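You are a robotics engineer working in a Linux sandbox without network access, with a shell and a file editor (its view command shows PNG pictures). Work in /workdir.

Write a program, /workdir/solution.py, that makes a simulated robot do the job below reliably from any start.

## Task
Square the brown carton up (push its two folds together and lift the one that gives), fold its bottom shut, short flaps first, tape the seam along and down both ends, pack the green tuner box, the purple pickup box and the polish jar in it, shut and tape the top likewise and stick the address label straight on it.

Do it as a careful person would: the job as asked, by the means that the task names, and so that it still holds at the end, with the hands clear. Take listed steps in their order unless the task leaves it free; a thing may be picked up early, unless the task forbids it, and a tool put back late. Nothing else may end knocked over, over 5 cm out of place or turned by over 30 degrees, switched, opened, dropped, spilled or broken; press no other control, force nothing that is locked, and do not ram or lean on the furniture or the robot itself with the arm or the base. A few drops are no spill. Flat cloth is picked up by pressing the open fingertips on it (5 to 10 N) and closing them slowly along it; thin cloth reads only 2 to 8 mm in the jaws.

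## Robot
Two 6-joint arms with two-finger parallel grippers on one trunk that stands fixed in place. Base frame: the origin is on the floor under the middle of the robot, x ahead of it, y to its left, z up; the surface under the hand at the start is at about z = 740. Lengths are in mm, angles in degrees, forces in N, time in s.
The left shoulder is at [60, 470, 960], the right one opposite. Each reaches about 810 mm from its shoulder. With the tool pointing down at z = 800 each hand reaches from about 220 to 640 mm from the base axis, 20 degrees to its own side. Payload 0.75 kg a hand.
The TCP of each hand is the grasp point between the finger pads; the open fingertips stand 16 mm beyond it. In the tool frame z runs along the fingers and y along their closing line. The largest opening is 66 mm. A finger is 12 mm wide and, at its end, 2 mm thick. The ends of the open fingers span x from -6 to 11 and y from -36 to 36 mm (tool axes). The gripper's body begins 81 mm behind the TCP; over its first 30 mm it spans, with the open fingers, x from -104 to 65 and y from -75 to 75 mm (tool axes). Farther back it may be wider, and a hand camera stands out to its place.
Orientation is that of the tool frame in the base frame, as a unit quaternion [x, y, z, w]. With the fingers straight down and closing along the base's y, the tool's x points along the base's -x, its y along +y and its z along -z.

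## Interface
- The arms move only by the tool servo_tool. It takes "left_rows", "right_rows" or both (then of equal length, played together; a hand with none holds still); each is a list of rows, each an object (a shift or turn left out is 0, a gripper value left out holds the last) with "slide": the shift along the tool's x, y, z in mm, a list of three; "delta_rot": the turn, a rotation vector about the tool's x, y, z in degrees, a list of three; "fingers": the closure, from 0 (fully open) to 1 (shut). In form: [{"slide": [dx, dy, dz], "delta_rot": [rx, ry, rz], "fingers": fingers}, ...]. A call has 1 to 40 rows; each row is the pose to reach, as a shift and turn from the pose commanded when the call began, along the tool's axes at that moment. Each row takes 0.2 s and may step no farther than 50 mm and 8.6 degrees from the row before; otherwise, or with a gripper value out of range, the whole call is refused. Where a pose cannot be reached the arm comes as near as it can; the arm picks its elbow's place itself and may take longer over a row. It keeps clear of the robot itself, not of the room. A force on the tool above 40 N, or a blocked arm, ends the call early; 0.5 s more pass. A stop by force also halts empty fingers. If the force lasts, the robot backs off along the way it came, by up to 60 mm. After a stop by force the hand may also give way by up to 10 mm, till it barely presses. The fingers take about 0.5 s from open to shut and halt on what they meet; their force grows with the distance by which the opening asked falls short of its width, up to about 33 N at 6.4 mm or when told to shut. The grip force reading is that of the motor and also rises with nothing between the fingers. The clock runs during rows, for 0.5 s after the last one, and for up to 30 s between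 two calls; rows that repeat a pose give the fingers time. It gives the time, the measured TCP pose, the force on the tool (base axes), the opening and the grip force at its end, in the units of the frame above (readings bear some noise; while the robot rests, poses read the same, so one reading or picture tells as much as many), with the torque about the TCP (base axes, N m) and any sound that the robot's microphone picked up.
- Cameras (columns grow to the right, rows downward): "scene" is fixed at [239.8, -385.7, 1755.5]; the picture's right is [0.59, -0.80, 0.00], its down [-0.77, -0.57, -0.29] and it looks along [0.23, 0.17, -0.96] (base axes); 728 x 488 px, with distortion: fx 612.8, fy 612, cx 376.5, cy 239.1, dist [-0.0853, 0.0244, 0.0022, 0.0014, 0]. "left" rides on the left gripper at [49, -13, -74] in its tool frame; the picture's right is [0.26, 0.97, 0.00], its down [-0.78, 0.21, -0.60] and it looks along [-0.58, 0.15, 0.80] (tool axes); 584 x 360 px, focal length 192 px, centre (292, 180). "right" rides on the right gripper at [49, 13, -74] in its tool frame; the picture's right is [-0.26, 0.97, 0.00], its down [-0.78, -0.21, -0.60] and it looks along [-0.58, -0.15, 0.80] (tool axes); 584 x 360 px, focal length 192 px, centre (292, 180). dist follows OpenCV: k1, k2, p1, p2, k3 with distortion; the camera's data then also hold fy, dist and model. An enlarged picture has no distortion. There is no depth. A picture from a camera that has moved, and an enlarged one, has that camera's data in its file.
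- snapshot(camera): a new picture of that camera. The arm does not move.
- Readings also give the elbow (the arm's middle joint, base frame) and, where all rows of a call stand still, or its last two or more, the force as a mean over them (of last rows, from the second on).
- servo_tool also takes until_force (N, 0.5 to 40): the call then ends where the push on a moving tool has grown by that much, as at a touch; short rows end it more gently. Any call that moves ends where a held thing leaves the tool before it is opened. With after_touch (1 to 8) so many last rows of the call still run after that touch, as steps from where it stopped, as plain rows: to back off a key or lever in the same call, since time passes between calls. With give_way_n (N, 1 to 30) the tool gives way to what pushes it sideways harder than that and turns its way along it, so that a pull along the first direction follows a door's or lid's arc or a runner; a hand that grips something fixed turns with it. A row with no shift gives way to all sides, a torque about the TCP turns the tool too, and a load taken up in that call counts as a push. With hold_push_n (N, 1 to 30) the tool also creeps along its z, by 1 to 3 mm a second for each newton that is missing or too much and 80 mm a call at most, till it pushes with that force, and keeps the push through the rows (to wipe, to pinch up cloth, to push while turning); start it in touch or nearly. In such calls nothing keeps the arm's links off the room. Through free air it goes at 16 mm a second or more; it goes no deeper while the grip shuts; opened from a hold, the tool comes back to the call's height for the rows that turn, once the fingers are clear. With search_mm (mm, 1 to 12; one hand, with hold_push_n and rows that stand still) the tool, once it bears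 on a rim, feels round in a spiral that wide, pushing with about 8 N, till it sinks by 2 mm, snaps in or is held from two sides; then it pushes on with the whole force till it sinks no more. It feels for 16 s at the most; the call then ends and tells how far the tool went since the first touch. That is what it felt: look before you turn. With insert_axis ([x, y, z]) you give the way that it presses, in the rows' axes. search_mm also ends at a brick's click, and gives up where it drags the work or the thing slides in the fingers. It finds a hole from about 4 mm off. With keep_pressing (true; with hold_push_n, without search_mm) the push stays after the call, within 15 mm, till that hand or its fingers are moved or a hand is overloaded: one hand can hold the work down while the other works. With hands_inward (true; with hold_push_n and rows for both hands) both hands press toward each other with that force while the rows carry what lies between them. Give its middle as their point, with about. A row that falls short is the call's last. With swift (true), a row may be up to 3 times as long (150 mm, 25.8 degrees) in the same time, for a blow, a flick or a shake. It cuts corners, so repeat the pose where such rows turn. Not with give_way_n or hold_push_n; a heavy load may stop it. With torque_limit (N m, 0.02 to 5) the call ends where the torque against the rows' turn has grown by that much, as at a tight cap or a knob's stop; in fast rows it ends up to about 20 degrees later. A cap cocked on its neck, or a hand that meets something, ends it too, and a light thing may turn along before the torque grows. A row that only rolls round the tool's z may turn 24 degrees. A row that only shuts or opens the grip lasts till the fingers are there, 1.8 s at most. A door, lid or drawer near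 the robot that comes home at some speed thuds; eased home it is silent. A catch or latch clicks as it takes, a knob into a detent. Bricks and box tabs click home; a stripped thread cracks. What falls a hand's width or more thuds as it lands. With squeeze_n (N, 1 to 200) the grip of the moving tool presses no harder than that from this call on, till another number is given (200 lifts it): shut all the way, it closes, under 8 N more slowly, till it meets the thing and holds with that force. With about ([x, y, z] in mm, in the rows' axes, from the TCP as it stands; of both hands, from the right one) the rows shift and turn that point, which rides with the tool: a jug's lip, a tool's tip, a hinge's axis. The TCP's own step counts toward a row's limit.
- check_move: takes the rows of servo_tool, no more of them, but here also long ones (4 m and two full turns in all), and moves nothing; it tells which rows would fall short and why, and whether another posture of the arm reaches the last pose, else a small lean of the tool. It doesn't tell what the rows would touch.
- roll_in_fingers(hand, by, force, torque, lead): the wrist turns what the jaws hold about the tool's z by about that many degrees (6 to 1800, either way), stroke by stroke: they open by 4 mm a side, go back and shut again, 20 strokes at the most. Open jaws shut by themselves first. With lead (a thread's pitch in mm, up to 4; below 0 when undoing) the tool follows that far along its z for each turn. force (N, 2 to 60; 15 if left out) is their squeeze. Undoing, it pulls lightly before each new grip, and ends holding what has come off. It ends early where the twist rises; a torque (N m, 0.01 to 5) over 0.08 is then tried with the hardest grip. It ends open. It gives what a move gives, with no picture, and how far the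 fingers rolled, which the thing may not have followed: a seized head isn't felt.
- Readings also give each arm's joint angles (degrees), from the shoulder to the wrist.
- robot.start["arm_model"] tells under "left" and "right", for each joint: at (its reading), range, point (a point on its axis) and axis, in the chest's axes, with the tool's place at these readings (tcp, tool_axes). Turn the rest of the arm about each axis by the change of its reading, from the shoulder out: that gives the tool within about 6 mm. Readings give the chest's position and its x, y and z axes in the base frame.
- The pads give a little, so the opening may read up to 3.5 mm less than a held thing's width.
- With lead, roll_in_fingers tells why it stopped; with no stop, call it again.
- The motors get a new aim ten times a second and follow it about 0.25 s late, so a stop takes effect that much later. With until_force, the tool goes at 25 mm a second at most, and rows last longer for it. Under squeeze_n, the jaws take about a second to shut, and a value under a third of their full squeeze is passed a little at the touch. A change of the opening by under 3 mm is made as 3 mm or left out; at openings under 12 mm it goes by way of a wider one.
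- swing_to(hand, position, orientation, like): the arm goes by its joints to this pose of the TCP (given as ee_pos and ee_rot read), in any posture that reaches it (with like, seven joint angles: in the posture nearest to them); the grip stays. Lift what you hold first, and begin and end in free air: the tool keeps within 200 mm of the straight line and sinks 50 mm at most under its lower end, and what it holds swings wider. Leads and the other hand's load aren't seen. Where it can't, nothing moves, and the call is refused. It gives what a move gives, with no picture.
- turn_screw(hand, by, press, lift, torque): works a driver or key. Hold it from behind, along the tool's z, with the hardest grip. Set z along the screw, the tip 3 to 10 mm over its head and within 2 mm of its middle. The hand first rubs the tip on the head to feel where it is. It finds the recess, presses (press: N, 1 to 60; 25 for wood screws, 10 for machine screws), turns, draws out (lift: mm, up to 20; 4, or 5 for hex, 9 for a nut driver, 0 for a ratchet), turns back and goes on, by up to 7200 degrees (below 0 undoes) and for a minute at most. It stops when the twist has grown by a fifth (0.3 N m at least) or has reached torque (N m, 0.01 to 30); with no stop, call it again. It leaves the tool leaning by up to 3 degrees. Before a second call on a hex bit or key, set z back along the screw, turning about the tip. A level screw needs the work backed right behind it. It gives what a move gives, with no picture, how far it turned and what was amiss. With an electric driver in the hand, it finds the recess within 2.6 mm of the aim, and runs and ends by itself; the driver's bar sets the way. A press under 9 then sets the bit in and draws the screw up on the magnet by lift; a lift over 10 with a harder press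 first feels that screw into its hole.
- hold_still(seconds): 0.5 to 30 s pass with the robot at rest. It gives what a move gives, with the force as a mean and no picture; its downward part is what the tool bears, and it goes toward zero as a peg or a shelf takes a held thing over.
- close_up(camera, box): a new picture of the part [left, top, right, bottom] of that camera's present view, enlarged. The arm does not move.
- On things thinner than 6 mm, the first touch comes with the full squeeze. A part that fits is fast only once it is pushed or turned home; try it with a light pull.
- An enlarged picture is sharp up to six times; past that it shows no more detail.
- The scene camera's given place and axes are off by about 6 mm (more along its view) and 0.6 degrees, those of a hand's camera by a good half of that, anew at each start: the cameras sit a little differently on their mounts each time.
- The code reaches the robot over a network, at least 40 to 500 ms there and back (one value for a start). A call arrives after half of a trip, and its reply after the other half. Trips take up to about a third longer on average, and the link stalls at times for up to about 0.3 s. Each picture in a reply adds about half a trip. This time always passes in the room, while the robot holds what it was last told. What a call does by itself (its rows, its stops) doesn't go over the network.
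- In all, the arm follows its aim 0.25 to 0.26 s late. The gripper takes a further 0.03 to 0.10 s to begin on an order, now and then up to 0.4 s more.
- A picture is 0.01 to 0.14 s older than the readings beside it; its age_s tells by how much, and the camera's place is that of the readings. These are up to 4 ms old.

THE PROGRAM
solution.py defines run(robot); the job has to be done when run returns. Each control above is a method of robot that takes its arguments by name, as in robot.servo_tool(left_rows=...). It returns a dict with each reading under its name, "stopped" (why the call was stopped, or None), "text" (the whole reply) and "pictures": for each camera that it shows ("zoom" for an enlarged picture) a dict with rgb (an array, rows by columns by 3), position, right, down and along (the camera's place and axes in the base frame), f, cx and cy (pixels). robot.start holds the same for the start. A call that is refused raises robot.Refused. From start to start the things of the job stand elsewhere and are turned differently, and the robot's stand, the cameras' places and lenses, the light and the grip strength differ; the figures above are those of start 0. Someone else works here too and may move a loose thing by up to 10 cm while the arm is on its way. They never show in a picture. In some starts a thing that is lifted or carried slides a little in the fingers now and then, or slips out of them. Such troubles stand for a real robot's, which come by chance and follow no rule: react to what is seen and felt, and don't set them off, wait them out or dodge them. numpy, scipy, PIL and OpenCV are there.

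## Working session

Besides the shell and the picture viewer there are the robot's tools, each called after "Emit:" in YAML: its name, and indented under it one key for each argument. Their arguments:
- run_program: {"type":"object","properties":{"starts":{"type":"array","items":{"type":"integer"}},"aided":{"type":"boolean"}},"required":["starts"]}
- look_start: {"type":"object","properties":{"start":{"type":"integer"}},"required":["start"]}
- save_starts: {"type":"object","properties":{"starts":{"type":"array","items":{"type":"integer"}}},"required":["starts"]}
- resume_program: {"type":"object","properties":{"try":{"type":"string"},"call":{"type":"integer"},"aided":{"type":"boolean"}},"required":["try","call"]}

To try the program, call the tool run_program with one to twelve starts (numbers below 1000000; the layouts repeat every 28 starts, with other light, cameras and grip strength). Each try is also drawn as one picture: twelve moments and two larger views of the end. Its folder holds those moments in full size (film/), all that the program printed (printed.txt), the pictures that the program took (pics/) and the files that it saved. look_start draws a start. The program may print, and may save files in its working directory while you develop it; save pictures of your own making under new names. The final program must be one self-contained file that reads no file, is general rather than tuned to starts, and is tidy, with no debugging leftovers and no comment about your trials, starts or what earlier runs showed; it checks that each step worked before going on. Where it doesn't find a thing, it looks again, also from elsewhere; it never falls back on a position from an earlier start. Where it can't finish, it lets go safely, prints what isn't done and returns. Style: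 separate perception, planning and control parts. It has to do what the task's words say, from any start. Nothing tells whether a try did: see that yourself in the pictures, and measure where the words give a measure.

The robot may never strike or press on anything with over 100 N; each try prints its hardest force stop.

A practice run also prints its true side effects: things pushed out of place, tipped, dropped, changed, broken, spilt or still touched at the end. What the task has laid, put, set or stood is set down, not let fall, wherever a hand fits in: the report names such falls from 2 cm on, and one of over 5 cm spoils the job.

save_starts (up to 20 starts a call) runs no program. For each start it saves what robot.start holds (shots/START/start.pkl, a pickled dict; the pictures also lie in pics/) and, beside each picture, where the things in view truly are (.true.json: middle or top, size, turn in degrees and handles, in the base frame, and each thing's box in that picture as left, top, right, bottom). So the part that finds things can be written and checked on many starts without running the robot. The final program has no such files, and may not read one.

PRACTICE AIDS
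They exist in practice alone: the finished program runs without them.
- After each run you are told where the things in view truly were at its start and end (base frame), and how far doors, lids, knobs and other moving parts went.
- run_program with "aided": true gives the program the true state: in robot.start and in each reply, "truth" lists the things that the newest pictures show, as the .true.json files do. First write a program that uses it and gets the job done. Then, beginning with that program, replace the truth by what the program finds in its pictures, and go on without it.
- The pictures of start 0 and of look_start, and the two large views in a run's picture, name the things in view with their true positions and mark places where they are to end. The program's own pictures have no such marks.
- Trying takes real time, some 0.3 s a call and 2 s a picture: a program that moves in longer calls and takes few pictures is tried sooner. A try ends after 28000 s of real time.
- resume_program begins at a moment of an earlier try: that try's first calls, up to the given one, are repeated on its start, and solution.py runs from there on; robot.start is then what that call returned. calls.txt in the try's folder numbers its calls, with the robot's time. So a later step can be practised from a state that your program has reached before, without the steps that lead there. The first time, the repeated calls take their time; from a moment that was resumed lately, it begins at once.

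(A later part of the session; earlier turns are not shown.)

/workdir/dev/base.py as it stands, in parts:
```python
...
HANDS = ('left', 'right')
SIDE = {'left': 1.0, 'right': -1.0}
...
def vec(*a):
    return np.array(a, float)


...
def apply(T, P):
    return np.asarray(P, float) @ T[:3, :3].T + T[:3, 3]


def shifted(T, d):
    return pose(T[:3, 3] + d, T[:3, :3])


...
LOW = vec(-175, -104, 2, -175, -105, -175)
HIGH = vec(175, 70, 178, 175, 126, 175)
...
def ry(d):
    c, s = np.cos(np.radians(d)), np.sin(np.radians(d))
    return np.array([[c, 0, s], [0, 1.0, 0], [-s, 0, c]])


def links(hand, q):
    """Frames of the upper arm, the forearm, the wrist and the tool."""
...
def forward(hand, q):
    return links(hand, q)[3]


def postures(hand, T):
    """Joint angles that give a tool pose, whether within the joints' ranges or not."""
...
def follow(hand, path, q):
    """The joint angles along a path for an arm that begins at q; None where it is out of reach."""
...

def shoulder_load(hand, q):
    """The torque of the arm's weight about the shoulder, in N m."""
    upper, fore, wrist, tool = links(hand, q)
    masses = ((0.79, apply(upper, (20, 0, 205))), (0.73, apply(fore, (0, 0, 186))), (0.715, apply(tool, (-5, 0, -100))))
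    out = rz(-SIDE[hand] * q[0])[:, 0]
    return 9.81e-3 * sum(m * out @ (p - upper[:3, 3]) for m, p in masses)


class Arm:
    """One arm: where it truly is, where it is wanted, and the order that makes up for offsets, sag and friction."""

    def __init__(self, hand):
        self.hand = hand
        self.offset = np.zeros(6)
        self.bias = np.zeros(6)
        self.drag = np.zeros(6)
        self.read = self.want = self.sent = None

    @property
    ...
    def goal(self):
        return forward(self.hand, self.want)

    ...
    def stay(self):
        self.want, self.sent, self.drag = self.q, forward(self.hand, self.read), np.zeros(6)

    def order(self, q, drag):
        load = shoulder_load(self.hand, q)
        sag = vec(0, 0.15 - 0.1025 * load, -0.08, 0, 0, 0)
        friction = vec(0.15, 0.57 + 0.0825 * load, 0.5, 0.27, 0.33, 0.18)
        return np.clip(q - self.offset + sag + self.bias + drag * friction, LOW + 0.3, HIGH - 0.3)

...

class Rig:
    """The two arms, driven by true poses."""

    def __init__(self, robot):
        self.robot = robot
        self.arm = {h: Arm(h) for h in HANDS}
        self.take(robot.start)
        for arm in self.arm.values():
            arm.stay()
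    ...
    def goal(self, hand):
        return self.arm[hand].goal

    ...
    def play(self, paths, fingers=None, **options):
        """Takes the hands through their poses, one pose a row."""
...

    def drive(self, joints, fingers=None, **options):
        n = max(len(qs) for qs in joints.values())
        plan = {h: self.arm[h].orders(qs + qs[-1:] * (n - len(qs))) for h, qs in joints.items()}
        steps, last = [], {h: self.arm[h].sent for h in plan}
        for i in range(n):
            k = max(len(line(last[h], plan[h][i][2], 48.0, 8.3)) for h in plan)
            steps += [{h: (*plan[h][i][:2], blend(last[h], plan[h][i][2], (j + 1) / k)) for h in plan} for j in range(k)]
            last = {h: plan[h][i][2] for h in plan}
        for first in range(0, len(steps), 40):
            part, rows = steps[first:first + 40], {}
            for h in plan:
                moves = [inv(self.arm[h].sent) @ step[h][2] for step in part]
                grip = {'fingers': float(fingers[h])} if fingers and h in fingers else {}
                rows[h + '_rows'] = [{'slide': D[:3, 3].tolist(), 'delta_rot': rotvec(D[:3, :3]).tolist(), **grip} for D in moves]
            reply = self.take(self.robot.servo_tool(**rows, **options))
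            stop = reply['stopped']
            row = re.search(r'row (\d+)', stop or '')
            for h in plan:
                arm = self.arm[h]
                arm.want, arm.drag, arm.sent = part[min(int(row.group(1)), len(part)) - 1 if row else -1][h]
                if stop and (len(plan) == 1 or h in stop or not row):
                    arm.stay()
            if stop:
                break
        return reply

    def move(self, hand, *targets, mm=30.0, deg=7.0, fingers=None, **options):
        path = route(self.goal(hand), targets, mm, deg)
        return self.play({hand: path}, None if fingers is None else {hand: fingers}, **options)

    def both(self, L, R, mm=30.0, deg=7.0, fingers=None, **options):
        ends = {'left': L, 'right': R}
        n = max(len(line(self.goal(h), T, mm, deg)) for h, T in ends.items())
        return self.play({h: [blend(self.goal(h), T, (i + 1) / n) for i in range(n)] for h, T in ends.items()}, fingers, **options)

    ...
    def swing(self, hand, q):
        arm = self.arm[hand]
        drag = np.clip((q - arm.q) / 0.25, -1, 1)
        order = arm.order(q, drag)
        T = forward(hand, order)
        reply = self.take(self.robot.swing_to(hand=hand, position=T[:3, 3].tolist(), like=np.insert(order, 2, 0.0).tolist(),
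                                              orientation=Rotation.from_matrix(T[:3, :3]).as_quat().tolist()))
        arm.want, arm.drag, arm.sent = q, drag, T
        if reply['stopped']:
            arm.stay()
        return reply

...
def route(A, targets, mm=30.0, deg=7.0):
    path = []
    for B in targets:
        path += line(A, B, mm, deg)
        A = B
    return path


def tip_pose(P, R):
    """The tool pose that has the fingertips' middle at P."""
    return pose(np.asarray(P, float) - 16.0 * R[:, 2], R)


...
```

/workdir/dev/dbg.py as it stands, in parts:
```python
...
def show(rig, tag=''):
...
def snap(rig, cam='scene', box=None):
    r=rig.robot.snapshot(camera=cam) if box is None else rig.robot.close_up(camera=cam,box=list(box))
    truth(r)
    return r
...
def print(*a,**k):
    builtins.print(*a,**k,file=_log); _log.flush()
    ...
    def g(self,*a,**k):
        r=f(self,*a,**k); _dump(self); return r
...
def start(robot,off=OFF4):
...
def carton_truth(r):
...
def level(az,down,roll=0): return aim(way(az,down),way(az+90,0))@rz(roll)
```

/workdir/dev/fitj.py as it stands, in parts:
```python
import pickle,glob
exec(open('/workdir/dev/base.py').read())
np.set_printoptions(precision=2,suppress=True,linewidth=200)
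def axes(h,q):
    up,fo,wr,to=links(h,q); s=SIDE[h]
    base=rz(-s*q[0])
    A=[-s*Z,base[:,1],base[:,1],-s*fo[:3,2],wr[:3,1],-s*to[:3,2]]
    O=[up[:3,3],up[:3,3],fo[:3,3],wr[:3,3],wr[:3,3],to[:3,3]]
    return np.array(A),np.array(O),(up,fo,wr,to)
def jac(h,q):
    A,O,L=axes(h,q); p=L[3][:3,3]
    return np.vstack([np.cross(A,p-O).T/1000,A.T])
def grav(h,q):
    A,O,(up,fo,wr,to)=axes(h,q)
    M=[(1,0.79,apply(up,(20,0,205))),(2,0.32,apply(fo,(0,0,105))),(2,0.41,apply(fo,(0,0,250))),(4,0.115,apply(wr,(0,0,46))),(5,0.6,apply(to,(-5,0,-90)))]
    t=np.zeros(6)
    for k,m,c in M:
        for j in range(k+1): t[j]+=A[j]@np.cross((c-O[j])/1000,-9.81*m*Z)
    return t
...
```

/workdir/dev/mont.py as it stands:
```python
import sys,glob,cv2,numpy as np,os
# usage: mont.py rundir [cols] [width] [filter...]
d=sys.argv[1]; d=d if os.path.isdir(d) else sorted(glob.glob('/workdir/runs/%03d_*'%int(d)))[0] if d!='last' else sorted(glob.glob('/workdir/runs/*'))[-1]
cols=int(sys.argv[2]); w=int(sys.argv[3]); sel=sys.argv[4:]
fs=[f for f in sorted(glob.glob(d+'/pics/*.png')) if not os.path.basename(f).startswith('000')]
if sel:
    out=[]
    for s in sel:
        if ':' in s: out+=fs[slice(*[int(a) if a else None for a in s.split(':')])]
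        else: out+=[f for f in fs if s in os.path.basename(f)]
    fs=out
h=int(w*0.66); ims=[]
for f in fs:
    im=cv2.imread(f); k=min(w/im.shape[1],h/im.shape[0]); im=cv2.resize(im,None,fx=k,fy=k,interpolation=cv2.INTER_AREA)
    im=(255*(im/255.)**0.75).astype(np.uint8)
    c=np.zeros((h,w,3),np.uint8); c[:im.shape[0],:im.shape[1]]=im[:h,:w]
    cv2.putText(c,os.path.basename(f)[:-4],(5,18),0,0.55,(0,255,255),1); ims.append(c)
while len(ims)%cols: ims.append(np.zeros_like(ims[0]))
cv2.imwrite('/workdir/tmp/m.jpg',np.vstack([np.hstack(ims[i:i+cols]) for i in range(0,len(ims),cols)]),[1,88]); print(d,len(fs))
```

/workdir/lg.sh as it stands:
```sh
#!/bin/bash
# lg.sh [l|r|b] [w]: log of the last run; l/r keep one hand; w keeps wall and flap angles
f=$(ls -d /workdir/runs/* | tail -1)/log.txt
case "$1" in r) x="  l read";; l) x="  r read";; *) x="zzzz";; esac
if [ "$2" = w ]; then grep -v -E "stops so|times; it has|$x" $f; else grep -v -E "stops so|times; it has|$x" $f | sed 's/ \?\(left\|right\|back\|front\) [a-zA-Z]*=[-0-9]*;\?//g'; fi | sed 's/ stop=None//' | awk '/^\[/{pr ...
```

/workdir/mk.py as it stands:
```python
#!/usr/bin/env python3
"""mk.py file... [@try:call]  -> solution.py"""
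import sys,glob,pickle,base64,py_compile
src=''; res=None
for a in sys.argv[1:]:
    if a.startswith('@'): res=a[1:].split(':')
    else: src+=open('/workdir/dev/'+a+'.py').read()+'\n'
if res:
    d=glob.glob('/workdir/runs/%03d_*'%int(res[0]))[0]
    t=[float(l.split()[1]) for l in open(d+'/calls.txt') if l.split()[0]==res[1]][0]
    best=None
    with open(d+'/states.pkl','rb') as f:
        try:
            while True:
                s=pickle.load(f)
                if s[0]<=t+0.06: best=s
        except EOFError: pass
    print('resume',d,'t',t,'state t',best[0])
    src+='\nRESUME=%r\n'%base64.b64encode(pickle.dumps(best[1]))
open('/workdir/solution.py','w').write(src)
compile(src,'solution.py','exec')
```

Emit:
run_program:
  starts: [4]
  aided: true

```text
start 4: the program crashed; ended at 327 s after 150 calls; force stops 10, the hardest at 52 N; side effects: none; picture: runs/019_start4/film.png
truly, at the start (base frame, mm): brown carton middle [445.0, -115.0, 742.0], turned -90.0 degrees; green tuner box middle [444.0, 108.0, 757.0], turned 102.0 degrees; brown carton inside top [400.0, -115.0, 828.0], turned -90.0 degrees; purple pickup box middle [332.0, 126.0, 759.0], turned 155.0 degrees; polish jar middle [353.0, 249.0, 761.0], turned -56.0 degrees; address label middle [516.0, 125.0, 815.0], turned -90.0 degrees; label feeder middle [576.0, 125.0, 777.0], turned -90.0 degrees; brown carton left bottom flap middle [355.0, -80.0, 749.0], turned to 0.0 degrees (shut 90.0, open 0.0); brown carton front bottom flap middle [351.0, -115.0, 742.0], turned to 0.0 degrees (shut 90.0, open 0.0); brown carton back bottom flap middle [351.0, -285.0, 752.0], turned to 0.0 degrees (shut 90.0, open 0.0); brown carton left wall middle [445.0, -80.0,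 749.0], turned to 2.0 degrees (shut 90.0, open 0.0); brown carton back wall middle [445.0, -285.0, 752.0], turned to 178.0 degrees (shut 90.0, open 0.0); brown carton right bottom flap middle [355.0, -320.0, 745.0], turned to -0.0 degrees (shut 90.0, open 0.0); brown carton right wall middle [445.0, -320.0, 745.0], turned to 2.0 degrees (shut 90.0, open 0.0); brown carton left top flap middle [535.0, -80.0, 749.0], turned to 0.0 degrees (shut 90.0, open 0.0); brown carton front top flap middle [539.0, -115.0, 742.0], turned to 0.0 degrees (shut 90.0, open 0.0)
truly, at the end (base frame, mm): brown carton middle [445.0, -115.0, 742.0], turned -90.0 degrees; green tuner box middle [444.0, 108.0, 757.0], turned 102.0 degrees; brown carton inside top [400.0, -115.0, 828.0], turned -90.0 degrees; purple pickup box middle [332.0, 126.0, 759.0], turned 155.0 degrees; polish jar middle [353.0, 249.0, 761.0], turned -56.0 degrees; address label middle [516.0, 125.0, 815.0], turned -90.0 degrees; red tape gun middle [464.0, -541.0, 769.0], turned 10.0 degrees; brown carton right bottom flap middle [355.0, -320.0, 745.0], turned to -0.0 degrees (shut 90.0, open 0.0); brown carton right wall middle [445.0, -320.0, 745.0], turned to 2.0 degrees (shut 90.0, open 0.0); brown carton back bottom flap middle [351.0, -285.0, 752.0], turned to 0.0 degrees (shut 90.0, open 0.0); brown carton back wall middle [445.0, -285.0, 752.0], turned to 178.0 degrees (shut 90.0, open 0.0); brown carton right top flap middle [535.0, -320.0, 745.0], turned to -0.0 degrees (shut 90.0, open 0.0); brown carton back top flap middle [539.0, -285.0, 752.0], turned to 0.0 degrees (shut 90.0, open 0.0); brown carton front bottom flap middle [351.0, -115.0, 742.0], turned to 0.0 degrees (shut 90.0, open 0.0);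 brown carton left bottom flap middle [355.0, -80.0, 749.0], turned to 0.0 degrees (shut 90.0, open 0.0); brown carton left wall middle [445.0, -80.0, 749.0], turned to 2.0 degrees (shut 90.0, open 0.0)
truly, parts that move: brown carton left bottom flap turns from 90 (shut) to 0 (open) degrees: 0 at the start, 0 to 0 on the way, 0 at the end; brown carton front bottom flap turns from 90 (shut) to 0 (open) degrees: 0 at the start, 0 to 0 on the way, 0 at the end; brown carton back bottom flap turns from 90 (shut) to 0 (open) degrees: 0 at the start, 0 to 0 on the way, 0 at the end; brown carton left wall turns from 90 (shut) to 0 (open) degrees: 2 at the start, 2 to 2 on the way, 2 at the end; brown carton back wall turns from 90 (shut) to 0 (open) degrees: 178 at the start, 178 to 178 on the way, 178 at the end; brown carton right bottom flap turns from 90 (shut) to 0 (open) degrees: -0 at the start, -0 to -0 on the way, -0 at the end; brown carton right wall turns from 90 (shut) to 0 (open) degrees: 2 at the start, 2 to 2 on the way, 2 at the end; brown carton left top flap turns from 90 (shut) to 0 (open) degrees: 0 at the start, 0 to 0 on the way, 0 at the end
Traceback (most recent call last):
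  File "solution.py", line 437, in run
    T=tip_pose((*P,800),level(az,down)); rig.swing(h,postures(h,shifted(T,(0,0,80)))[0]); rig.move(h,T,fingers=1)
                                                                                          ~~~~~~~~^^^^^^^^^^^^^^^
  File "solution.py", line 274, in move
    return self.play({hand: path}, None if fingers is None else {hand: fingers}, **options)
           ~~~~~~~~~^^^^^^^^^^^^^^^^^^^^^^^^^^^^^^^^^^^^^^^^^^^^^^^^^^^^^^^^^^^^^^^^^^^^^^^
  File "solution.py", line 242, in play
    raise Trouble('the %s hand cannot reach' % h)
<run_path>.Trouble: the right hand cannot reach
```

```bash
cd /workdir; cat > dev/fitj2.py <<'E'
__name__='x'
exec(open('/workdir/dev/fitj.py').read())
def taus(h,x):
    A,O,L=axes(h,x['q']); w=L[2][:3,3]
    return np.r_[np.cross(A[:3],w-O[:3])@x['F']/1000,A[3:]@x['M']]
D=pickle.load(open(sorted(glob.glob('runs/*/cal.pkl'))[-1],'rb'))
for h in HANDS:
    d=[x for x in D if x['h']==h and x['kind']!='press']
    E=np.array([x['qc']-x['q'] for x in d]); S=np.array([x['q']-x['qprev'] for x in d]); G=np.array([grav(h,x['q']) for x in d]); Tau=np.array([taus(h,x) for x in d])
    for j in range(6):
        m=np.abs(S[:,j])>0.25; s=np.sign(S[m,j]); g=G[m,j]
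        A=np.c_[np.ones(m.sum()),g,s,s*np.abs(g)]
        c=np.linalg.solve(A.T@A+np.diag([0.3,.01,0.01,.1]),A.T@E[m,j])
        B=np.c_[E[:,j],G[:,j],np.ones(len(E))]; k=np.linalg.lstsq(B,Tau[:,j],rcond=None)[0]
        print(h[0],j+1,'n',m.sum(),'off,g,fr,fr*g',c,'rms %.2f'%np.std(A@c-E[m,j]),'G',np.array([g.min(),g.max()]),'| tau=',k,'rms %.2f'%np.std(B@k-Tau[:,j]))
np.set_printoptions(precision=1)
for x in D:
    if x['kind']=='press':
        h='right'; J=jac(h,x['q'])
        print('want z %.0f z %.1f'%(apply(forward(h,x['want']),(0,0,16))[2],apply(forward(h,x['q']),(0,0,16))[2]),'e',x['qc']-x['q'],'F',x['F'],'M',np.array(x['M'])*10,'Jz',J[2]*10)
E
python3 dev/fitj2.py
```

```text
l 1 n 62 off,g,fr,fr*g [-0.06  0.    0.17  0.  ] rms 0.13 G [0. 0.] | tau= [-0.9   0.   -0.01] rms 0.30
l 2 n 57 off,g,fr,fr*g [ 0.87 -0.21  1.28 -0.05] rms 0.64 G [5.17 8.57] | tau= [-1.54 -0.61  3.9 ] rms 0.94
l 3 n 64 off,g,fr,fr*g [ 3.62 -0.99 -4.55  1.4 ] rms 1.03 G [3.11 3.68] | tau= [-0.45 -1.41  5.1 ] rms 1.04
l 4 n 60 off,g,fr,fr*g [ 0.42  0.48  0.31 -0.42] rms 0.20 G [-0.37  0.32] | tau= [-0.2   0.18  0.09] rms 0.07
l 5 n 64 off,g,fr,fr*g [-0.07  0.29  0.14  0.06] rms 0.50 G [-0.07  0.27] | tau= [-0.14  0.87 -0.09] rms 0.22
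l 6 n 63 off,g,fr,fr*g [-0.17 -0.6   0.18  0.12] rms 0.32 G [-0.01  0.02] | tau= [-0.02 -1.1  -0.  ] rms 0.04
r 1 n 62 off,g,fr,fr*g [0.24 0.   0.17 0.  ] rms 0.22 G [0. 0.] | tau= [-0.49  0.    0.1 ] rms 0.29
r 2 n 57 off,g,fr,fr*g [ 0.34 -0.17  0.7   0.07] rms 0.35 G [1.56 8.1 ] | tau= [-1.84 -0.22  0.79] rms 0.52
r 3 n 55 off,g,fr,fr*g [-0.86  0.26  0.82 -0.1 ] rms 0.37 G [2.53 3.41] | tau= [-2.21  1.82 -5.5 ] rms 0.94
r 4 n 59 off,g,fr,fr*g [-0.23  0.94  0.25 -0.  ] rms 0.20 G [-0.45  0.22] | tau= [-0.23  0.27 -0.05] rms 0.07
r 5 n 63 off,g,fr,fr*g [-0.13 -0.19  0.24  0.08] rms 0.22 G [-0.44  0.12] | tau= [-0.59 -0.02 -0.09] rms 0.18
r 6 n 62 off,g,fr,fr*g [0.3  5.24 0.25 0.16] rms 0.30 G [-0.01  0.02] | tau= [-0.05  0.83  0.01] rms 0.04
```

```bash
cd /workdir; cat > dev/fitj2.py <<'E'
__name__='x'
exec(open('/workdir/dev/fitj.py').read())
def taus(h,x):
    A,O,L=axes(h,x['q']); w=L[2][:3,3]
    return np.r_[np.cross(A[:3],w-O[:3])@x['F']/1000,0,0,0]
S=[]
with open('runs/019_start4/states.pkl','rb') as f:
    try:
        while True: S.append(pickle.load(f))
    except EOFError: pass
D=[]
for i in range(3,len(S)):
    for h in HANDS:
        a,b=S[i-1][1]['arms'][h],S[i][1]['arms'][h]
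        if np.abs(a['want']-b['want']).max()>0.01:
            D.append(dict(h=h,q=b['read'],qprev=a['read'],qc=follow(h,[b['sent']],b['read'])[0],F=b['force'],want=b['want'],kind='press' if i>117 else 'free',i=i,t=S[i][0]))
for h in HANDS:
    d=[x for x in D if x['h']==h and x['kind']!='press']
    E=np.array([x['qc']-x['q'] for x in d]); S=np.array([x['q']-x['qprev'] for x in d]); G=np.array([grav(h,x['q']) for x in d]); Tau=np.array([taus(h,x) for x in d])
    for j in range(6):
        m=np.abs(S[:,j])>0.25; s=np.sign(S[m,j]); g=G[m,j]
        A=np.c_[np.ones(m.sum()),g,s,s*np.abs(g)]
        c=np.linalg.solve(A.T@A+np.diag([0.3,.01,0.01,.1]),A.T@E[m,j])
        B=np.c_[E[:,j],G[:,j],np.ones(len(E))]; k=np.linalg.lstsq(B,Tau[:,j],rcond=None)[0]
        print(h[0],j+1,'n',m.sum(),'off,g,fr,fr*g',c,'rms %.2f'%np.std(A@c-E[m,j]),'G',np.array([g.min(),g.max()]),'| tau=',k,'rms %.2f'%np.std(B@k-Tau[:,j]))
np.set_printoptions(precision=1)
for x in D:
    if x['kind']=='press':
        h='right'; J=jac(h,x['q'])
        print('%.0f want z %.0f z %.1f'%(x['t'],apply(forward(h,x['want']),(0,0,16))[2],apply(forward(h,x['q']),(0,0,16))[2]),'e',x['qc']-x['q'],'F',x['F'],'Jz',J[2]*10)
E
python3 dev/fitj2.py
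```

```text
l 1 n 54 off,g,fr,fr*g [-0.    0.    0.21  0.  ] rms 0.09 G [0. 0.] | tau= [-1.    0.   -0.01] rms 0.34
l 2 n 54 off,g,fr,fr*g [ 0.17 -0.25  0.56  0.07] rms 0.21 G [3.46 9.23] | tau= [-1.82 -0.34  0.24] rms 0.48
l 3 n 52 off,g,fr,fr*g [-0.14  0.02  0.9  -0.15] rms 0.39 G [2.83 3.78] | tau= [-1.51  0.54 -1.8 ] rms 0.82
l 4 n 55 off,g,fr,fr*g [-0.02 -0.79  0.2   0.14] rms 0.17 G [-0.67  0.4 ] | tau= [0. 0. 0.] rms 0.00
l 5 n 55 off,g,fr,fr*g [-0.07 -0.99  0.24 -0.02] rms 0.25 G [-0.15  0.3 ] | tau= [0. 0. 0.] rms 0.00
l 6 n 55 off,g,fr,fr*g [ 0.05 -1.71  0.2  -0.06] rms 0.22 G [-0.03  0.01] | tau= [0. 0. 0.] rms 0.00
r 1 n 51 off,g,fr,fr*g [15.22  0.   -1.3   0.  ] rms 28.13 G [0. 0.] | tau= [-0.  0.  0.] rms 0.33
r 2 n 49 off,g,fr,fr*g [27.68 -7.6   4.66 -0.81] rms 14.43 G [0.84 8.88] | tau= [-0.02 -0.23  0.98] rms 1.68
r 3 n 49 off,g,fr,fr*g [-130.52   47.37  -23.06    6.09] rms 39.05 G [1.53 3.93] | tau= [ 0.    0.12 -0.49] rms 1.55
r 4 n 54 off,g,fr,fr*g [ 31.05 -32.21  -1.    20.88] rms 35.95 G [-0.26  0.38] | tau= [0. 0. 0.] rms 0.00
r 5 n 53 off,g,fr,fr*g [-9.83 -0.39 -4.08  8.34] rms 32.65 G [-0.51  0.39] | tau= [0. 0. 0.] rms 0.00
r 6 n 52 off,g,fr,fr*g [  33.76 -700.86   -1.63  -10.57] rms 37.58 G [-0.02  0.03] | tau= [0. 0. 0.] rms 0.00
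281 want z 880 z 876.4 e [ 0.2  0.   0.4 -0.3 -0.6  0.5] F [ 2.4 -0.2  5.2] Jz [ 0.  -3.2 -2.5  0.   0.  -0. ]
282 want z 800 z 795.6 e [ 0.2 -0.1  0.4 -0.3 -0.4  0.4] F [2.7 0.2 5.4] Jz [ 0.  -3.2 -1.9  0.   0.  -0. ]
286 want z 750 z 746.0 e [ 0.1 -0.1  0.4 -0.3 -0.4  0.5] F [4.3 1.5 4.9] Jz [ 0.  -3.2 -1.5  0.   0.  -0. ]
287 want z 742 z 739.8 e [ 0.2  0.2  0.4 -0.3 -0.8  0.5] F [-0.9 -1.5 16.6] Jz [ 0.  -3.2 -1.5  0.   0.   0. ]
288 want z 738 z 739.5 e [ 0.2  0.9  0.3 -0.3 -1.4  0.5] F [-6.6 -1.9 30.4] Jz [ 0.  -3.2 -1.5  0.   0.  -0. ]
289 want z 740 z 740.1 e [-0.  0.  0.  0. -0. -0.] F [-1.8  0.  -0.5] Jz [ 0.  -3.2 -1.5  0.   0.  -0. ]
291 want z 739 z 739.3 e [ 0. -0.  0.  0.  0.  0.] F [-2.1 -0.1  3.7] Jz [ 0.  -3.2 -1.5 -0.   0.   0. ]
292 want z 740 z 739.5 e [-0.  0.  0.  0. -0. -0.] F [-0.4  0.7  3.7] Jz [ 0.  -3.2 -1.5  0.   0.   0. ]
294 want z 739 z 739.3 e [ 0.  0.  0. -0. -0.  0.] F [-0.9 -0.6  4.4] Jz [ 0.  -3.2 -1.5 -0.   0.   0. ]
295 want z 734 z 739.5 e [ 0.2  1.7 -0.6  0.4 -1.7  0.1] F [-21.2  -5.   30.7] Jz [ 0.  -3.2 -1.5 -0.   0.   0. ]
296 want z 738 z 739.5 e [ 0.2 -1.  -0.5  0.2 -0.1  0.1] F [-2.  -0.3 -5.2] Jz [ 0.  -3.2 -1.5 -0.   0.   0. ]
297 want z 742 z 742.6 e [ 0.1 -1.2 -0.4  0.2  0.6  0.1] F [-0.1 -0.9 -8.4] Jz [ 0.  -3.2 -1.6 -0.  -0.   0. ]
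299 want z 760 z 760.8 e [ 0.1 -1.2 -0.5  0.2  0.5  0.1] F [-1.8 -0.6 -8.7] Jz [ 0.  -3.2 -1.7 -0.  -0.   0. ]
300 want z 880 z 879.2 e [ 0.1 -0.9 -1.1  0.2  1.   0.1] F [-0.6 -1.3 -7.8] Jz [ 0.  -3.2 -2.5 -0.  -0.   0. ]
303 want z 880 z 875.7 e [-0.3  0.   0.2  0.5  0.4 -0.3] F [1.6 0.5 4.7] Jz [ 0.  -2.9 -2.   0.9  0.7  0. ]
304 want z 800 z 797.4 e [-0.2  0.2  0.5  0.6 -0.3 -0.8] F [ 3.2 -1.4  3.7] Jz [ 0.  -2.9 -1.4  0.6  1.   0. ]
308 want z 750 z 746.7 e [-0.1  0.  -0.4  0.5 -0.2 -0.5] F [-8.5  1.2 10. ] Jz [ 0.  -2.9 -0.9  0.4  1.1  0. ]
309 want z 742 z 746.3 e [ 0.2  1.4 -0.6  1.1 -0.9 -1.1] F [-16.4  -0.3  31.4] Jz [ 0.  -2.9 -0.9  0.4  1.1  0. ]
310 want z 746 z 746.5 e [ 0.  0.  0.  0. -0. -0.] F [-3.3 -0.3  4.3] Jz [ 0.  -2.9 -0.9  0.4  1.2  0. ]
311 want z 746 z 746.4 e [-0.  0.  0.  0. -0. -0.] F [-2.6 -0.8  5.1] Jz [ 0.  -2.9 -0.9  0.4  1.2  0. ]
313 want z 746 z 746.4 e [ 0. -0.  0.  0.  0. -0.] F [ 1.5 -2.   2.2] Jz [ 0.  -2.9 -0.9  0.4  1.2  0. ]
315 want z 747 z 747.0 e [ 0. -0.  0.  0.  0.  0.] F [-1.4  1.   1.6] Jz [ 0.  -2.9 -0.9  0.4  1.2  0. ]
316 want z 747 z 746.7 e [ 0.  0.  0.  0. -0. -0.] F [-2.6  0.3  3.6] Jz [ 0.  -2.9 -0.9  0.4  1.2  0. ]
318 want z 747 z 746.7 e [ 0.  0.  0.  0.  0. -0.] F [-2.6 -0.4  5. ] Jz [ 0.  -2.9 -0.9  0.4  1.2  0. ]
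319 want z 738 z 746.1 e [ 0.9  1.7 -0.4 -0.1 -1.6  0. ] F [-15.2  -6.2  32.7] Jz [ 0.  -2.9 -0.9  0.4  1.2  0. ]
320 want z 742 z 746.8 e [ 0.4 -0.6  0.2 -0.1 -0.4 -0.2] F [-1.  -5.3  2.7] Jz [ 0.  -2.9 -1.   0.4  1.1  0. ]
322 want z 760 z 759.9 e [-0.  -1.2  0.5 -0.   0.5  0.1] F [  7.1  -3.1 -10.9] Jz [ 0.  -2.9 -1.1  0.5  1.1  0. ]
323 want z 880 z 876.4 e [-0.2 -1.5 -0.8 -0.3  1.   0.8] F [-0.1  0.4 -8.2] Jz [ 0.  -2.9 -2.1  0.9  0.7  0. ]
326 want z 880 z 875.2 e [ 0.  -1.6  0.3 -0.6 -0.4  0.4] F [11.2 -0.1 -0.6] Jz [ 0.  -3.1 -3.3 -0.1 -0.7  0. ]
```

```bash
cd /workdir; python3 - <<'E'
src=open('/workdir/dev/fitj2.py').read(); exec(src[:src.index('for h in HANDS:\n    d=')])
np.set_printoptions(precision=1,suppress=True,linewidth=220)
for x in D:
    if x['h']=='right' and x['kind']=='free' and (x['i']%4==1 or x['i']<64): print(x['i'],'%.0f'%x['t'],x['want'].round().astype(int),x['q'].round().astype(int),x['qc']-x['q'])
E
cat runs/019_start4/calls.txt | sed -n '60,70p'
```

```text
60 146 [ 23   3 124   4  24  54] [ 23   4 124   4  24  54] [ 0.2 -0.1  0.2  0.  -0.6  0.2]
61 147 [ 21   5 123   2  22  55] [ 21   6 123   2  22  56] [-0.2 -0.1 -0.7 -0.  -0.7 -0.1]
62 149 [ 24   1 125   6  26  53] [ 24   2 125   6  26  53] [ 0.2 -2.   0.1 -0.1  0.4  0.1]
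63 150 [ 21   1 125   6  23  56] [ 21   1 126   6  23  55] [-0.1 -2.   0.2 -0.2 -0.4  0.7]
65 156 [ 32  21  72   3  85 -17] [ 32  22  72   3  85 -18] [-0.2 -2.5 -0.2  0.3  0.6 -0.1]
69 171 [  5 -19 148 119  31 163] [  5 -18 148 119  30 163] [-0.2 -1.4 -0.7 -0.3  0.5  0.4]
73 183 [  0  -4 114  15  66  10] [  0  -3 114  15  66  10] [-0.2 -0.2 -0.6 -0.2 -0.  -0.1]
77 198 [  52  -29  158  -96   42 -157] [  52  -29  159  -96   42 -156] [ 0.1  0.  -0.7 -0.2  0.1 -0.2]
81 208 [ -37  -13  142   64   84 -112] [   4  -18  150   -4   63 -133] [-41.    4.7  -7.5  68.   20.9  20.8]
85 213 [ 37  25  65   3  89 -59] [  22  -10  151   -9   56 -115] [ 14.6  36.  -86.2  12.2  32.8  55.8]
89 218 [ 50  17  95  40  21 -44] [  17   -6  147    2   57 -120] [ 33.   21.3 -52.9  38.3 -36.3  76.8]
93 228 [ 63  -9 136 -69  32  51] [ -16   -9  127   15   49 -175] [ 79.5   1.1   8.2  96.  -79.8  45.3]
97 237 [ 62  20  96 -33  40 124] [  6  -7 155 -26  18  -5] [ 55.9  26.  -59.   -7.1  21.3 129.1]
101 245 [ 30 -26 134 -26  70  70] [  2   4  94 -45  41 -26] [ 27.9 -29.4  40.5  18.5  28.1  94.9]
105 252 [60 11 98 -5 40 50] [ 12 -15 149 -24  48 -53] [ 48.3  27.4 -51.1  19.4  -8.2 103.3]
109 264 [  5  15 138 100  61 -72] [ -6  47  51   1 112 -57] [ 11.6 -30.8  87.   99.2 -50.6 -14.8]
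113 273 [  -7    4  127   51   32 -153] [   2   58   16  -10   98 -173] [ -8.2 -53.5 110.8  61.7 -66.3  20. ]
117 280 [ -2 -16 116   0  81  -2] [ -2 -15 116   0  80  -2] [-0.2 -1.7  0.2  0.1 -0.2  0.4]
60 140.4 s servo_tool
61 142.0 s swing_to
62 145.7 s servo_tool
63 147.0 s servo_tool
64 148.7 s servo_tool
65 150.3 s servo_tool
66 154.6 s servo_tool
67 155.9 s servo_tool
68 157.6 s servo_tool
69 159.1 s servo_tool
70 167.9 s servo_tool
```

```bash
cd /workdir; python3 - <<'E'
src=open('/workdir/dev/fitj2.py').read(); exec(src[:src.index('for h in HANDS:\n    d=')])
np.set_printoptions(precision=2,suppress=True,linewidth=220)
for x in D:
    if x['h']=='right' and 76<=x['i']<=82: print(x['i'],'%.0f'%x['t'],x['want'].round().astype(int),x['q'].round().astype(int),x['qc']-x['q'],forward('right',x['q'])[:3,3].round())
d=[x for x in D if (x['h']=='right' and x['i']<=80) or x['h']=='left']
for hs in (['right'],['left'],HANDS):
  dd=[x for x in d if x['h'] in hs]
  E=np.array([x['qc']-x['q'] for x in dd]); S=np.array([x['q']-x['qprev'] for x in dd]); G=np.array([grav(x['h'],x['q']) for x in dd])
  for j in range(6):
    m=np.abs(S[:,j])>0.4; s=np.sign(S[m,j]); g=G[m,j]
    A=np.c_[np.ones(m.sum()),g,s,s*np.abs(g)]
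    c=np.linalg.solve(A.T@A+np.diag([0.3,.01,0.01,.3]),A.T@E[m,j])
    print(hs[0][0],j+1,m.sum(),c,'rms %.2f'%np.std(A@c-E[m,j]),np.array([g.min(),g.max()]))
print(np.c_[S[:,2],E[:,2],G[:,2],S[:,1],E[:,1]][:24].T)
E
```

```text
76 197 [  50  -31  160  -94   41 -159] [  50  -30  160  -94   41 -159] [ 0.01 -1.14  0.18 -0.28 -0.13 -0.39] [ 323. -357.  970.]
77 198 [  52  -29  158  -96   42 -157] [  52  -29  159  -96   42 -156] [ 0.13  0.02 -0.74 -0.22  0.08 -0.22] [ 326. -345.  976.]
78 200 [  48  -33  161  -92   40 -162] [  48  -32  161  -92   40 -162] [-0.1  -1.17  0.2   0.3   0.13 -0.2 ] [ 320. -370.  964.]
79 202 [  53  -29  162  -93   39 -157] [  52  -29  162  -93   39 -158] [ 0.41  0.57  0.3  -0.62  0.12  1.  ] [ 308. -352.  945.]
80 207 [ -35  -11  141   66   82 -114] [   4  -18  150   -4   63 -133] [-39.13   8.35  -9.88  70.77  19.    19.25] [ 197. -474.  872.]
81 208 [ -37  -13  142   64   84 -112] [   4  -18  150   -4   63 -133] [-41.02   4.71  -7.46  67.96  20.91  20.77] [ 196. -474.  872.]
82 210 [ -33   -9  139   69   80 -115] [  10  -12  150    0   58 -131] [-42.93   4.48 -10.81  68.83  21.64  15.58] [ 205. -445.  853.]
r 1 21 [-1.78  0.    1.93  0.  ] rms 8.10 [0. 0.]
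r 2 20 [ 0.75 -0.35  1.75 -0.12] rms 1.64 [0.84 6.89]
r 3 19 [-3.24  0.74 13.84 -4.06] rms 1.25 [2.38 3.56]
r 4 20 [  4.16   2.37   6.58 -12.33] rms 14.50 [-0.26  0.38]
r 5 21 [ 0.87 -2.21  1.19  0.2 ] rms 3.83 [-0.51  0.37]
r 6 20 [ 1.02  0.12  1.18 -0.56] rms 4.03 [-0.02  0.03]
l 1 52 [-0.    0.    0.21  0.  ] rms 0.09 [0. 0.]
l 2 54 [ 0.17 -0.25  0.56  0.07] rms 0.21 [3.46 9.23]
l 3 51 [-0.14  0.01  0.87 -0.15] rms 0.39 [2.83 3.78]
l 4 54 [-0.02 -0.78  0.21  0.13] rms 0.17 [-0.67  0.4 ]
l 5 55 [-0.07 -0.99  0.24 -0.01] rms 0.25 [-0.15  0.3 ]
l 6 55 [ 0.05 -1.71  0.2  -0.02] rms 0.22 [-0.03  0.01]
l 1 73 [-0.52  0.    0.71  0.  ] rms 4.50 [0. 0.]
l 2 74 [ 0.57 -0.3   1.42 -0.04] rms 0.89 [0.84 9.23]
l 3 70 [-4.18  1.16  6.93 -1.91] rms 0.91 [2.38 3.78]
l 4 74 [ 1.24  1.    2.46 -4.96] rms 8.00 [-0.67  0.4 ]
l 5 76 [ 0.27 -2.15  0.31  1.13] rms 2.10 [-0.51  0.37]
l 6 75 [ 0.31  2.22  0.45 -0.22] rms 2.18 [-0.03  0.03]
[[ -2.6    5.1   -0.1  -22.4   -2.6    3.4   -3.9   10.5   -2.5    4.9   -0.9   53.3    2.3   -3.9    4.4  -56.2    2.8   -4.     0.1   32.    -1.3    2.9    0.1    3.9 ]
 [ -0.07   0.16  -0.17  -1.23   0.05   0.29  -0.02   0.49  -0.42   0.5   -0.95   0.71   0.33  -0.61   0.1    0.08   0.38  -0.83   0.06   0.35  -0.78   0.17  -0.43  -0.41]
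 [  3.57   3.35   3.4    3.49   3.49   3.47   3.49   3.56   3.58   3.51   3.46   3.07   2.87   3.23   2.99   3.51   3.53   3.5    3.51   3.7    3.78   3.61   3.62   3.66]
 [ -2.2    4.5    0.2    3.     1.7   -4.    -0.5   17.2   -1.8    3.6    0.8  -34.7    2.4   -5.3    1.    17.5   -2.4    4.    -3.   -15.2   -2.1    4.     0.5  -10.4 ]
 [ -3.17  -0.55  -0.82  -1.    -0.92  -2.97  -3.14  -0.7   -3.29  -0.74  -1.46  -2.81  -0.51  -2.37  -0.49  -0.92  -3.06  -0.46  -3.23  -2.87  -2.67  -0.52  -0.51  -2.07]]
```

```bash
cd /workdir; python3 - <<'E'
s=open('dev/base.py').read()
a=s.index('def shoulder_load'); b=s.index('class Arm')
s=s[:a]+'''STIFFNESS = vec(2.5, 5.0, 4.0, 1.0, 1.5, 0.5)


def torques(hand, q, loads):
    """Joint torques in N m from forces, each given as (link, point in the link's frame, force)."""
    frames, s = links(hand, q), SIDE[hand]
    upper, fore, wrist, tool = frames
    axes = np.array([-s * Z, upper[:3, 1], upper[:3, 1], -s * fore[:3, 2], wrist[:3, 1], -s * tool[:3, 2]])
    points = np.array([F[:3, 3] for F in (upper, upper, fore, wrist, wrist, tool)])
    total = np.zeros(6)
    for link, point, force in loads:
        n = (2, 4, 5, 6)[link]
        total[:n] += (axes * np.cross(apply(frames[link], point) - points, force)).sum(1)[:n] / 1000
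    return total


WEIGHTS = [(0, (20, 0, 205), -7.75 * Z), (1, (0, 0, 186), -7.16 * Z), (2, (0, 0, 46), -1.13 * Z), (3, (-5, 0, -90), -5.89 * Z)]


'''+s[b:]
a=s.index('    def order(self'); b=s.index('class Rig')
s=s[:a]+'''    def order(self, q, drag, push):
        weight = torques(self.hand, q, WEIGHTS)
        sag = vec(0, 0.17, -0.1, 0, 0, 0) - vec(0, 0.25, 0, 0.79, 1.0, 0) * weight
        friction = vec(0.2, 0.56 + 0.07 * abs(weight[1]), 0.4, 0.23, 0.24, 0.2)
        effort = torques(self.hand, q, [(3, self.point, push)] + self.load) / STIFFNESS
        return np.clip(q - self.offset + sag + effort + self.bias + drag * friction, LOW + 0.3, HIGH - 0.3)

    def orders(self, qs, pushes):
        want, drag, out = self.want, self.drag, []
        for q, push in zip(qs, pushes):
            drag = np.clip(drag + (q - want) / 0.25, -1, 1)
            want = q
            out.append((want, drag, push, forward(self.hand, self.order(q, drag, push))))
        return out


'''+s[b:]
s=s.replace('''        self.drag = np.zeros(6)
        self.read''','''        self.drag = np.zeros(6)
        self.push, self.point, self.load = np.zeros(3), vec(0, 0, 16), []
        self.read''')
s=s.replace("self.want, self.sent, self.drag = self.q, forward(self.hand, self.read), np.zeros(6)","self.want, self.sent, self.drag, self.push = self.q, forward(self.hand, self.read), np.zeros(6), np.zeros(3)")
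s=s.replace('''    def drive(self, joints, fingers=None, **options):
        n = max(len(qs) for qs in joints.values())
        plan = {h: self.arm[h].orders(qs + qs[-1:] * (n - len(qs))) for h, qs in joints.items()}
''','''    def drive(self, joints, fingers=None, push=None, **options):
        """Plays joint angles; push gives the force that a hand is to exert at the end, or one for each row."""
        n, plan = max(len(qs) for qs in joints.values()), {}
        for h, qs in joints.items():
            arm = self.arm[h]
            forces = np.asarray((push or {}).get(h, arm.push), float)
            forces = np.linspace(arm.push, forces, n + 1)[1:] if forces.ndim == 1 else forces
            plan[h] = arm.orders(qs + qs[-1:] * (n - len(qs)), forces)
''')
s=s.replace("plan[h][i][2]","plan[h][i][3]").replace("plan[h][i][:2]","plan[h][i][:3]").replace("step[h][2]","step[h][3]").replace("arm.want, arm.drag, arm.sent = part","arm.want, arm.drag, arm.push, arm.sent = part")
s=s.replace("order = arm.order(q, drag)","order = arm.order(q, drag, np.zeros(3))").replace("arm.want, arm.drag, arm.sent = q, drag, T","arm.want, arm.drag, arm.push, arm.sent = q, drag, np.zeros(3), T")
s=s.replace('''    def move(self, hand, *targets, mm=30.0, deg=7.0, fingers=None, **options):
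        path = route(self.goal(hand), targets, mm, deg)
        return self.play({hand: path}, None if fingers is None else {hand: fingers}, **options)''','''    def move(self, hand, *targets, mm=30.0, deg=7.0, fingers=None, push=None, **options):
        path = route(self.goal(hand), targets, mm, deg)
        return self.play({hand: path}, None if fingers is None else {hand: fingers}, push=None if push is None else {hand: push}, **options)''')
open('dev/base.py','w').write(s)
E
cat > dev/e4.py <<'E'
def H(c,phi,d,a=35):
    return {'left':tip_pose(c+(123.5+d)*Y,level(-75,25)),'right':tip_pose(c-(123.5+d)*Y,ry(phi)@level(90,a))}
def run(robot):
    rig=start(robot); show(rig,'resume')
    r=snap(rig); C=carton_truth(r); c=C[:3,3]
    A=H(c+vec(0,0,170),-45,45)
    rig.both(shifted(rig.goal('left'),(0,0,60)),shifted(rig.goal('right'),(0,0,60)),fingers={'left':1,'right':0})
    rig.swing('right',postures('right',A['right'])[1]); rig.swing('left',postures('left',A['left'])[0]); show(rig,'above')
    A=H(c,-45,30); rig.both(A['left'],A['right'],mm=20); show(rig,'beside')
    A=H(c,-45,0); rig.both(A['left'],A['right'],mm=5); show(rig,'touch')
    rig.play({h:[A[h]]*4 for h in HANDS},push={'left':-15*Y,'right':15*Y}); show(rig,'squeeze')
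    carton_truth(snap(rig,'scene'))
    c1=vec(430,-215,925)
    def go(ts):
        path={h:[] for h in HANDS}
        for t in ts:
            u=min(1,t*2.5)
            A=H(c+(c1-c)*u,-45+90*max(0,(t-0.15)/0.85),0)
            for h in HANDS: path[h].append(A[h])
        rig.play(path); show(rig,'turned'); return carton_truth(snap(rig,'scene'))
    if go(np.arange(1,9)/30)[2,3]<860: return
    go(np.arange(9,31)/30)
    A=H(vec(430,-215,873),45,0); rig.both(A['left'],A['right'],mm=6); show(rig,'down')
    carton_truth(snap(rig,'scene'))
    A=H(vec(430,-215,876),45,8); rig.both(A['left'],A['right'],mm=2,push={h:np.zeros(3) for h in HANDS})
    A=H(vec(430,-215,878),45,40); rig.both(A['left'],A['right'],mm=6); show(rig,'off')
    carton_truth(snap(rig,'scene'))
E
./mk.py base dbg e4 @11:28
```

```text
resume /workdir/runs/011_start4 t 48.0 state t 47.7
```

Emit:
resume_program:
  try: "011_start4"
  call: 28
  aided: true

```text
start 4: the program ran to its end; ended at 84 s after 17 calls; force stops 1, the hardest at 40 N; side effects: parts carton back is still touched; picture: runs/020_start4/film.png
truly, at the start (base frame, mm): brown carton middle [445.0, -115.0, 742.0], turned -90.0 degrees; green tuner box middle [444.0, 108.0, 757.0], turned 102.0 degrees; brown carton inside top [400.0, -115.0, 828.0], turned -90.0 degrees; purple pickup box middle [332.0, 126.0, 759.0], turned 155.0 degrees; polish jar middle [353.0, 249.0, 761.0], turned -56.0 degrees; address label middle [516.0, 125.0, 815.0], turned -90.0 degrees; label feeder middle [576.0, 125.0, 777.0], turned -90.0 degrees; brown carton left bottom flap middle [355.0, -80.0, 749.0], turned to 0.0 degrees (shut 90.0, open 0.0); brown carton front bottom flap middle [351.0, -115.0,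 742.0], turned to 0.0 degrees (shut 90.0, open 0.0); brown carton back bottom flap middle [351.0, -285.0, 752.0], turned to 0.0 degrees (shut 90.0, open 0.0); brown carton left wall middle [445.0, -80.0, 749.0], turned to 2.0 degrees (shut 90.0, open 0.0); brown carton back wall middle [445.0, -285.0, 752.0], turned to 178.0 degrees (shut 90.0, open 0.0); brown carton right bottom flap middle [355.0, -320.0, 745.0], turned to -0.0 degrees (shut 90.0, open 0.0); brown carton right wall middle [445.0, -320.0, 745.0], turned to 2.0 degrees (shut 90.0, open 0.0); brown carton left top flap middle [535.0, -80.0, 749.0], turned to 0.0 degrees (shut 90.0, open 0.0); brown carton front top flap middle [539.0, -115.0, 742.0], turned to 0.0 degrees (shut 90.0, open 0.0)
truly, at the end (base frame, mm): brown carton middle [469.0, -152.0, 742.0], turned -85.0 degrees; green tuner box middle [410.0, 23.0, 757.0], turned 97.0 degrees; brown carton inside top [424.0, -156.0, 828.0], turned -85.0 degrees; purple pickup box middle [332.0, 126.0, 759.0], turned 155.0 degrees; polish jar middle [353.0, 249.0, 761.0], turned -56.0 degrees; address label middle [516.0, 125.0, 815.0], turned -90.0 degrees; brown carton right bottom flap middle [394.0, -342.0, 800.0], turned to 1.3 degrees (shut 90.0, open 0.0); brown carton right wall middle [484.0, -336.0, 799.0], turned to 42.1 degrees (shut 90.0, open 0.0); brown carton back bottom flap middle [386.0, -285.0, 860.0], turned to 0.1 degrees (shut 90.0, open 0.0); brown carton back wall middle [479.0, -278.0, 860.0], turned to 137.9 degrees (shut 90.0, open 0.0); brown carton left wall middle [464.0, -94.0, 802.0], turned to 42.1 degrees (shut 90.0, open 0.0); brown carton left bottom flap middle [375.0, -102.0, 802.0], turned to 1.2 degrees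 (shut 90.0, open 0.0); brown carton left top flap middle [554.0, -87.0, 802.0], turned to 0.0 degrees (shut 90.0, open 0.0); brown carton right top flap middle [574.0, -328.0, 799.0], turned to -0.0 degrees (shut 90.0, open 0.0); brown carton back top flap middle [573.0, -270.0, 860.0], turned to 0.0 degrees (shut 90.0, open 0.0); red tape gun middle [464.0, -541.0, 769.0], turned 10.0 degrees
truly, parts that move: brown carton left bottom flap turns from 90 (shut) to 0 (open) degrees: 0 at the start, 0 to 1.4 on the way, 1.2 at the end; brown carton front bottom flap turns from 90 (shut) to 0 (open) degrees: 0 at the start, 0 to 1.1 on the way, 0.8 at the end; brown carton back bottom flap turns from 90 (shut) to 0 (open) degrees: 0 at the start, 0 to 0.1 on the way, 0.1 at the end; brown carton left wall turns from 90 (shut) to 0 (open) degrees: 2 at the start, 2 to 134.9 on the way, 42.1 at the end; brown carton back wall turns from 90 (shut) to 0 (open) degrees: 178 at the start, 45.1 to 178 on the way, 137.9 at the end; brown carton right bottom flap turns from 90 (shut) to 0 (open) degrees: -0 at the start, -0 to 2 on the way, 1.3 at the end; brown carton right wall turns from 90 (shut) to 0 (open) degrees: 2 at the start, 2 to 134.9 on the way, 42.1 at the end; brown carton left top flap turns from 90 (shut) to 0 (open) degrees: 0 at the start, 0 to 0 on the way, 0 at the end
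```

```bash
cd /workdir; ./lg.sh b w; python3 dev/mont.py last 3 530 -3:
```

```text
[resume] t=48.0   l read tip [394 209 988] lag [0 0 0] rot [0 0 0] F [-1  0  0] w 66.0 q [ 20   1 109  43  59  93]
   r read tip [ 443 -346  934] lag [0 0 0] rot [0 0 0] F [-1  2 -8] w 66.0 q [   2    9  106   35   66 -105]
   truth: C [473.0, -238.0, 742.0] yaw -90.0 tilt 0; back wall=94; back B=0; right wall=85; right B=1; back T=0; right T=0; front B=0; red tape gun [464.0, -541.0, 769.0] yaw 10.0 tilt 0; left wall=85; left B=1
   carton at [ 473.3 -245.2  828.8] ex [ -1. 100.   3.] ez [100.   1.   0.]
[above] t=56.9   l read tip [ 474  -76 1000] lag [ 0  0 -1] rot [0 0 0] F [-9 10  0] w 0.0 q [ 45  35  71  67  30 -78]
   r read tip [ 472 -413  998] lag [1 0 1] rot [0 0 0] F [0 2 3] w 66.0 q [ -20    7  116 -107  -73   10]
[beside] t=59.4   l read tip [473 -93 832] lag [ 1  1 -3] rot [0 0 0] F [-8  9  5] w 0.0 q [  46   52   72  104   27 -119]
   r read tip [ 472 -398  831] lag [ 2 -1 -2] rot [0 0 0] F [-10   2   5] w 66.0 q [-18  31 122 -94 -65 -21]
[touch] t=61.4   l read tip [ 473 -122  832] lag [ 0  0 -3] rot [0 0 0] F [-10  11   5] w 0.0 q [  48   56   64   97   24 -110]
   r read tip [ 473 -369  830] lag [ 0  1 -1] rot [0 0 0] F [10 -4 -9] w 66.0 q [-13  31 124 -89 -63 -22]
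[squeeze] t=63.1   l read tip [ 448 -141  837] lag [24 19 -8] rot [1 0 3] F [-6  8  4] w 0.0 q [  50   57   63   97   25 -109]
   r read tip [ 466 -350  830] lag [  7 -18  -1] rot [ 0  0 -3] F [ 9 -4 -8] w 66.0 q [-11  31 124 -89 -63 -23]
   truth: C [488.0, -218.0, 780.0] yaw -80.0 tilt 19; left wall=53; left B=1; right B=1; right wall=53; left T=0; front B=0; back B=0; back wall=126; right T=0; front T=0
   carton at [ 491.2 -238.8  863.3] ex [-19.  97. -14.] ez [98. 19.  1.]
[turned] t=65.8   l read tip [ 421 -120  901] lag [22 18 -8] rot [1 0 3] F [10 -9 -6] w 0.0 q [  51   43   76   98   25 -110]
   r read tip [ 436 -332  894] lag [  8 -16  -1] rot [-1 -1 -3] F [-1 -2 -8] w 66.0 q [  -8   15  127 -101  -62    6]
   truth: C [483.0, -190.0, 783.0] yaw -80.0 tilt 20; right B=1; right wall=58; left B=1; left wall=58; back B=0; back wall=121; left T=0; front B=0; right T=0; back T=0
   carton at [ 486.5 -209.   867.7] ex [-15.  97. -19.] ez [99. 15. -1.]
[turned] t=71.5   l read tip [ 406 -109  933] lag [24 17 -8] rot [1 0 3] F [ 8 -8 -5] w 0.0 q [  52   37   82   95   24 -106]
   r read tip [ 432 -321  940] lag [ -2 -17 -15] rot [-3  2 -1] F [-3 -3 10] w 65.2 q [  -4   32   91 -125 -101   95]
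   truth: C [473.0, -199.0, 742.0] yaw -85.0 tilt 1; back wall=105; back B=0; left B=1; right B=1; right wall=74; left wall=74; back T=0; right T=0; left T=0; front B=1
   carton at [ 474.5 -223.   825.8] ex [-8. 99.  8.] ez [100.   8.   1.]
[down] t=73.8 stop=stopped in row 7 (right hand): the force on the tool passed its limit at 40 N (the readings are from after the stop); the commanded pose is now the measured one   l read tip [ 404 -111  904] lag [ 25  19 -19] rot [1 0 3] F [-1  2 -2] w 0.0 q [  52   40   82  103   25 -115]
   r read tip [ 435 -324  936] lag [0 0 0] rot [0 0 0] F [-1  0 -2] w 64.2 q [  -4   32   92 -125 -100   92]
   truth: C [474.0, -192.0, 742.0] yaw -84.0 tilt 0; left B=1; back B=0; back wall=108; left wall=71; right B=1; right wall=71; back T=0; left T=0; right T=0; front B=1
   carton at [ 477.1 -220.6  824.1] ex [-9. 99.  9.] ez [100.   9.  -1.]
[off] t=83.2   l read tip [432 -54 903] lag [ -2   2 -25] rot [1 1 0] F [  9 -10  -5] w 0.0 q [  46   35   91  108   28 -124]
   r read tip [ 430 -376  889] lag [  0  -2 -11] rot [0 1 0] F [-13   4   2] w 61.3 q [ -10   37   91 -132 -100   90]
   truth: C [469.0, -152.0, 742.0] yaw -85.0 tilt 0; right B=1; back B=0; right wall=42; back wall=137; left wall=42; left B=1; left T=0; right T=0; back T=0; red tape gun [464.0, -541.0, 769.0] yaw 10.0 tilt 0
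   carton at [ 474.9 -224.3  795.5] ex [-8. 98. 19.] ez [100.   8.  -0.]
/workdir/runs/020_start4 3
```

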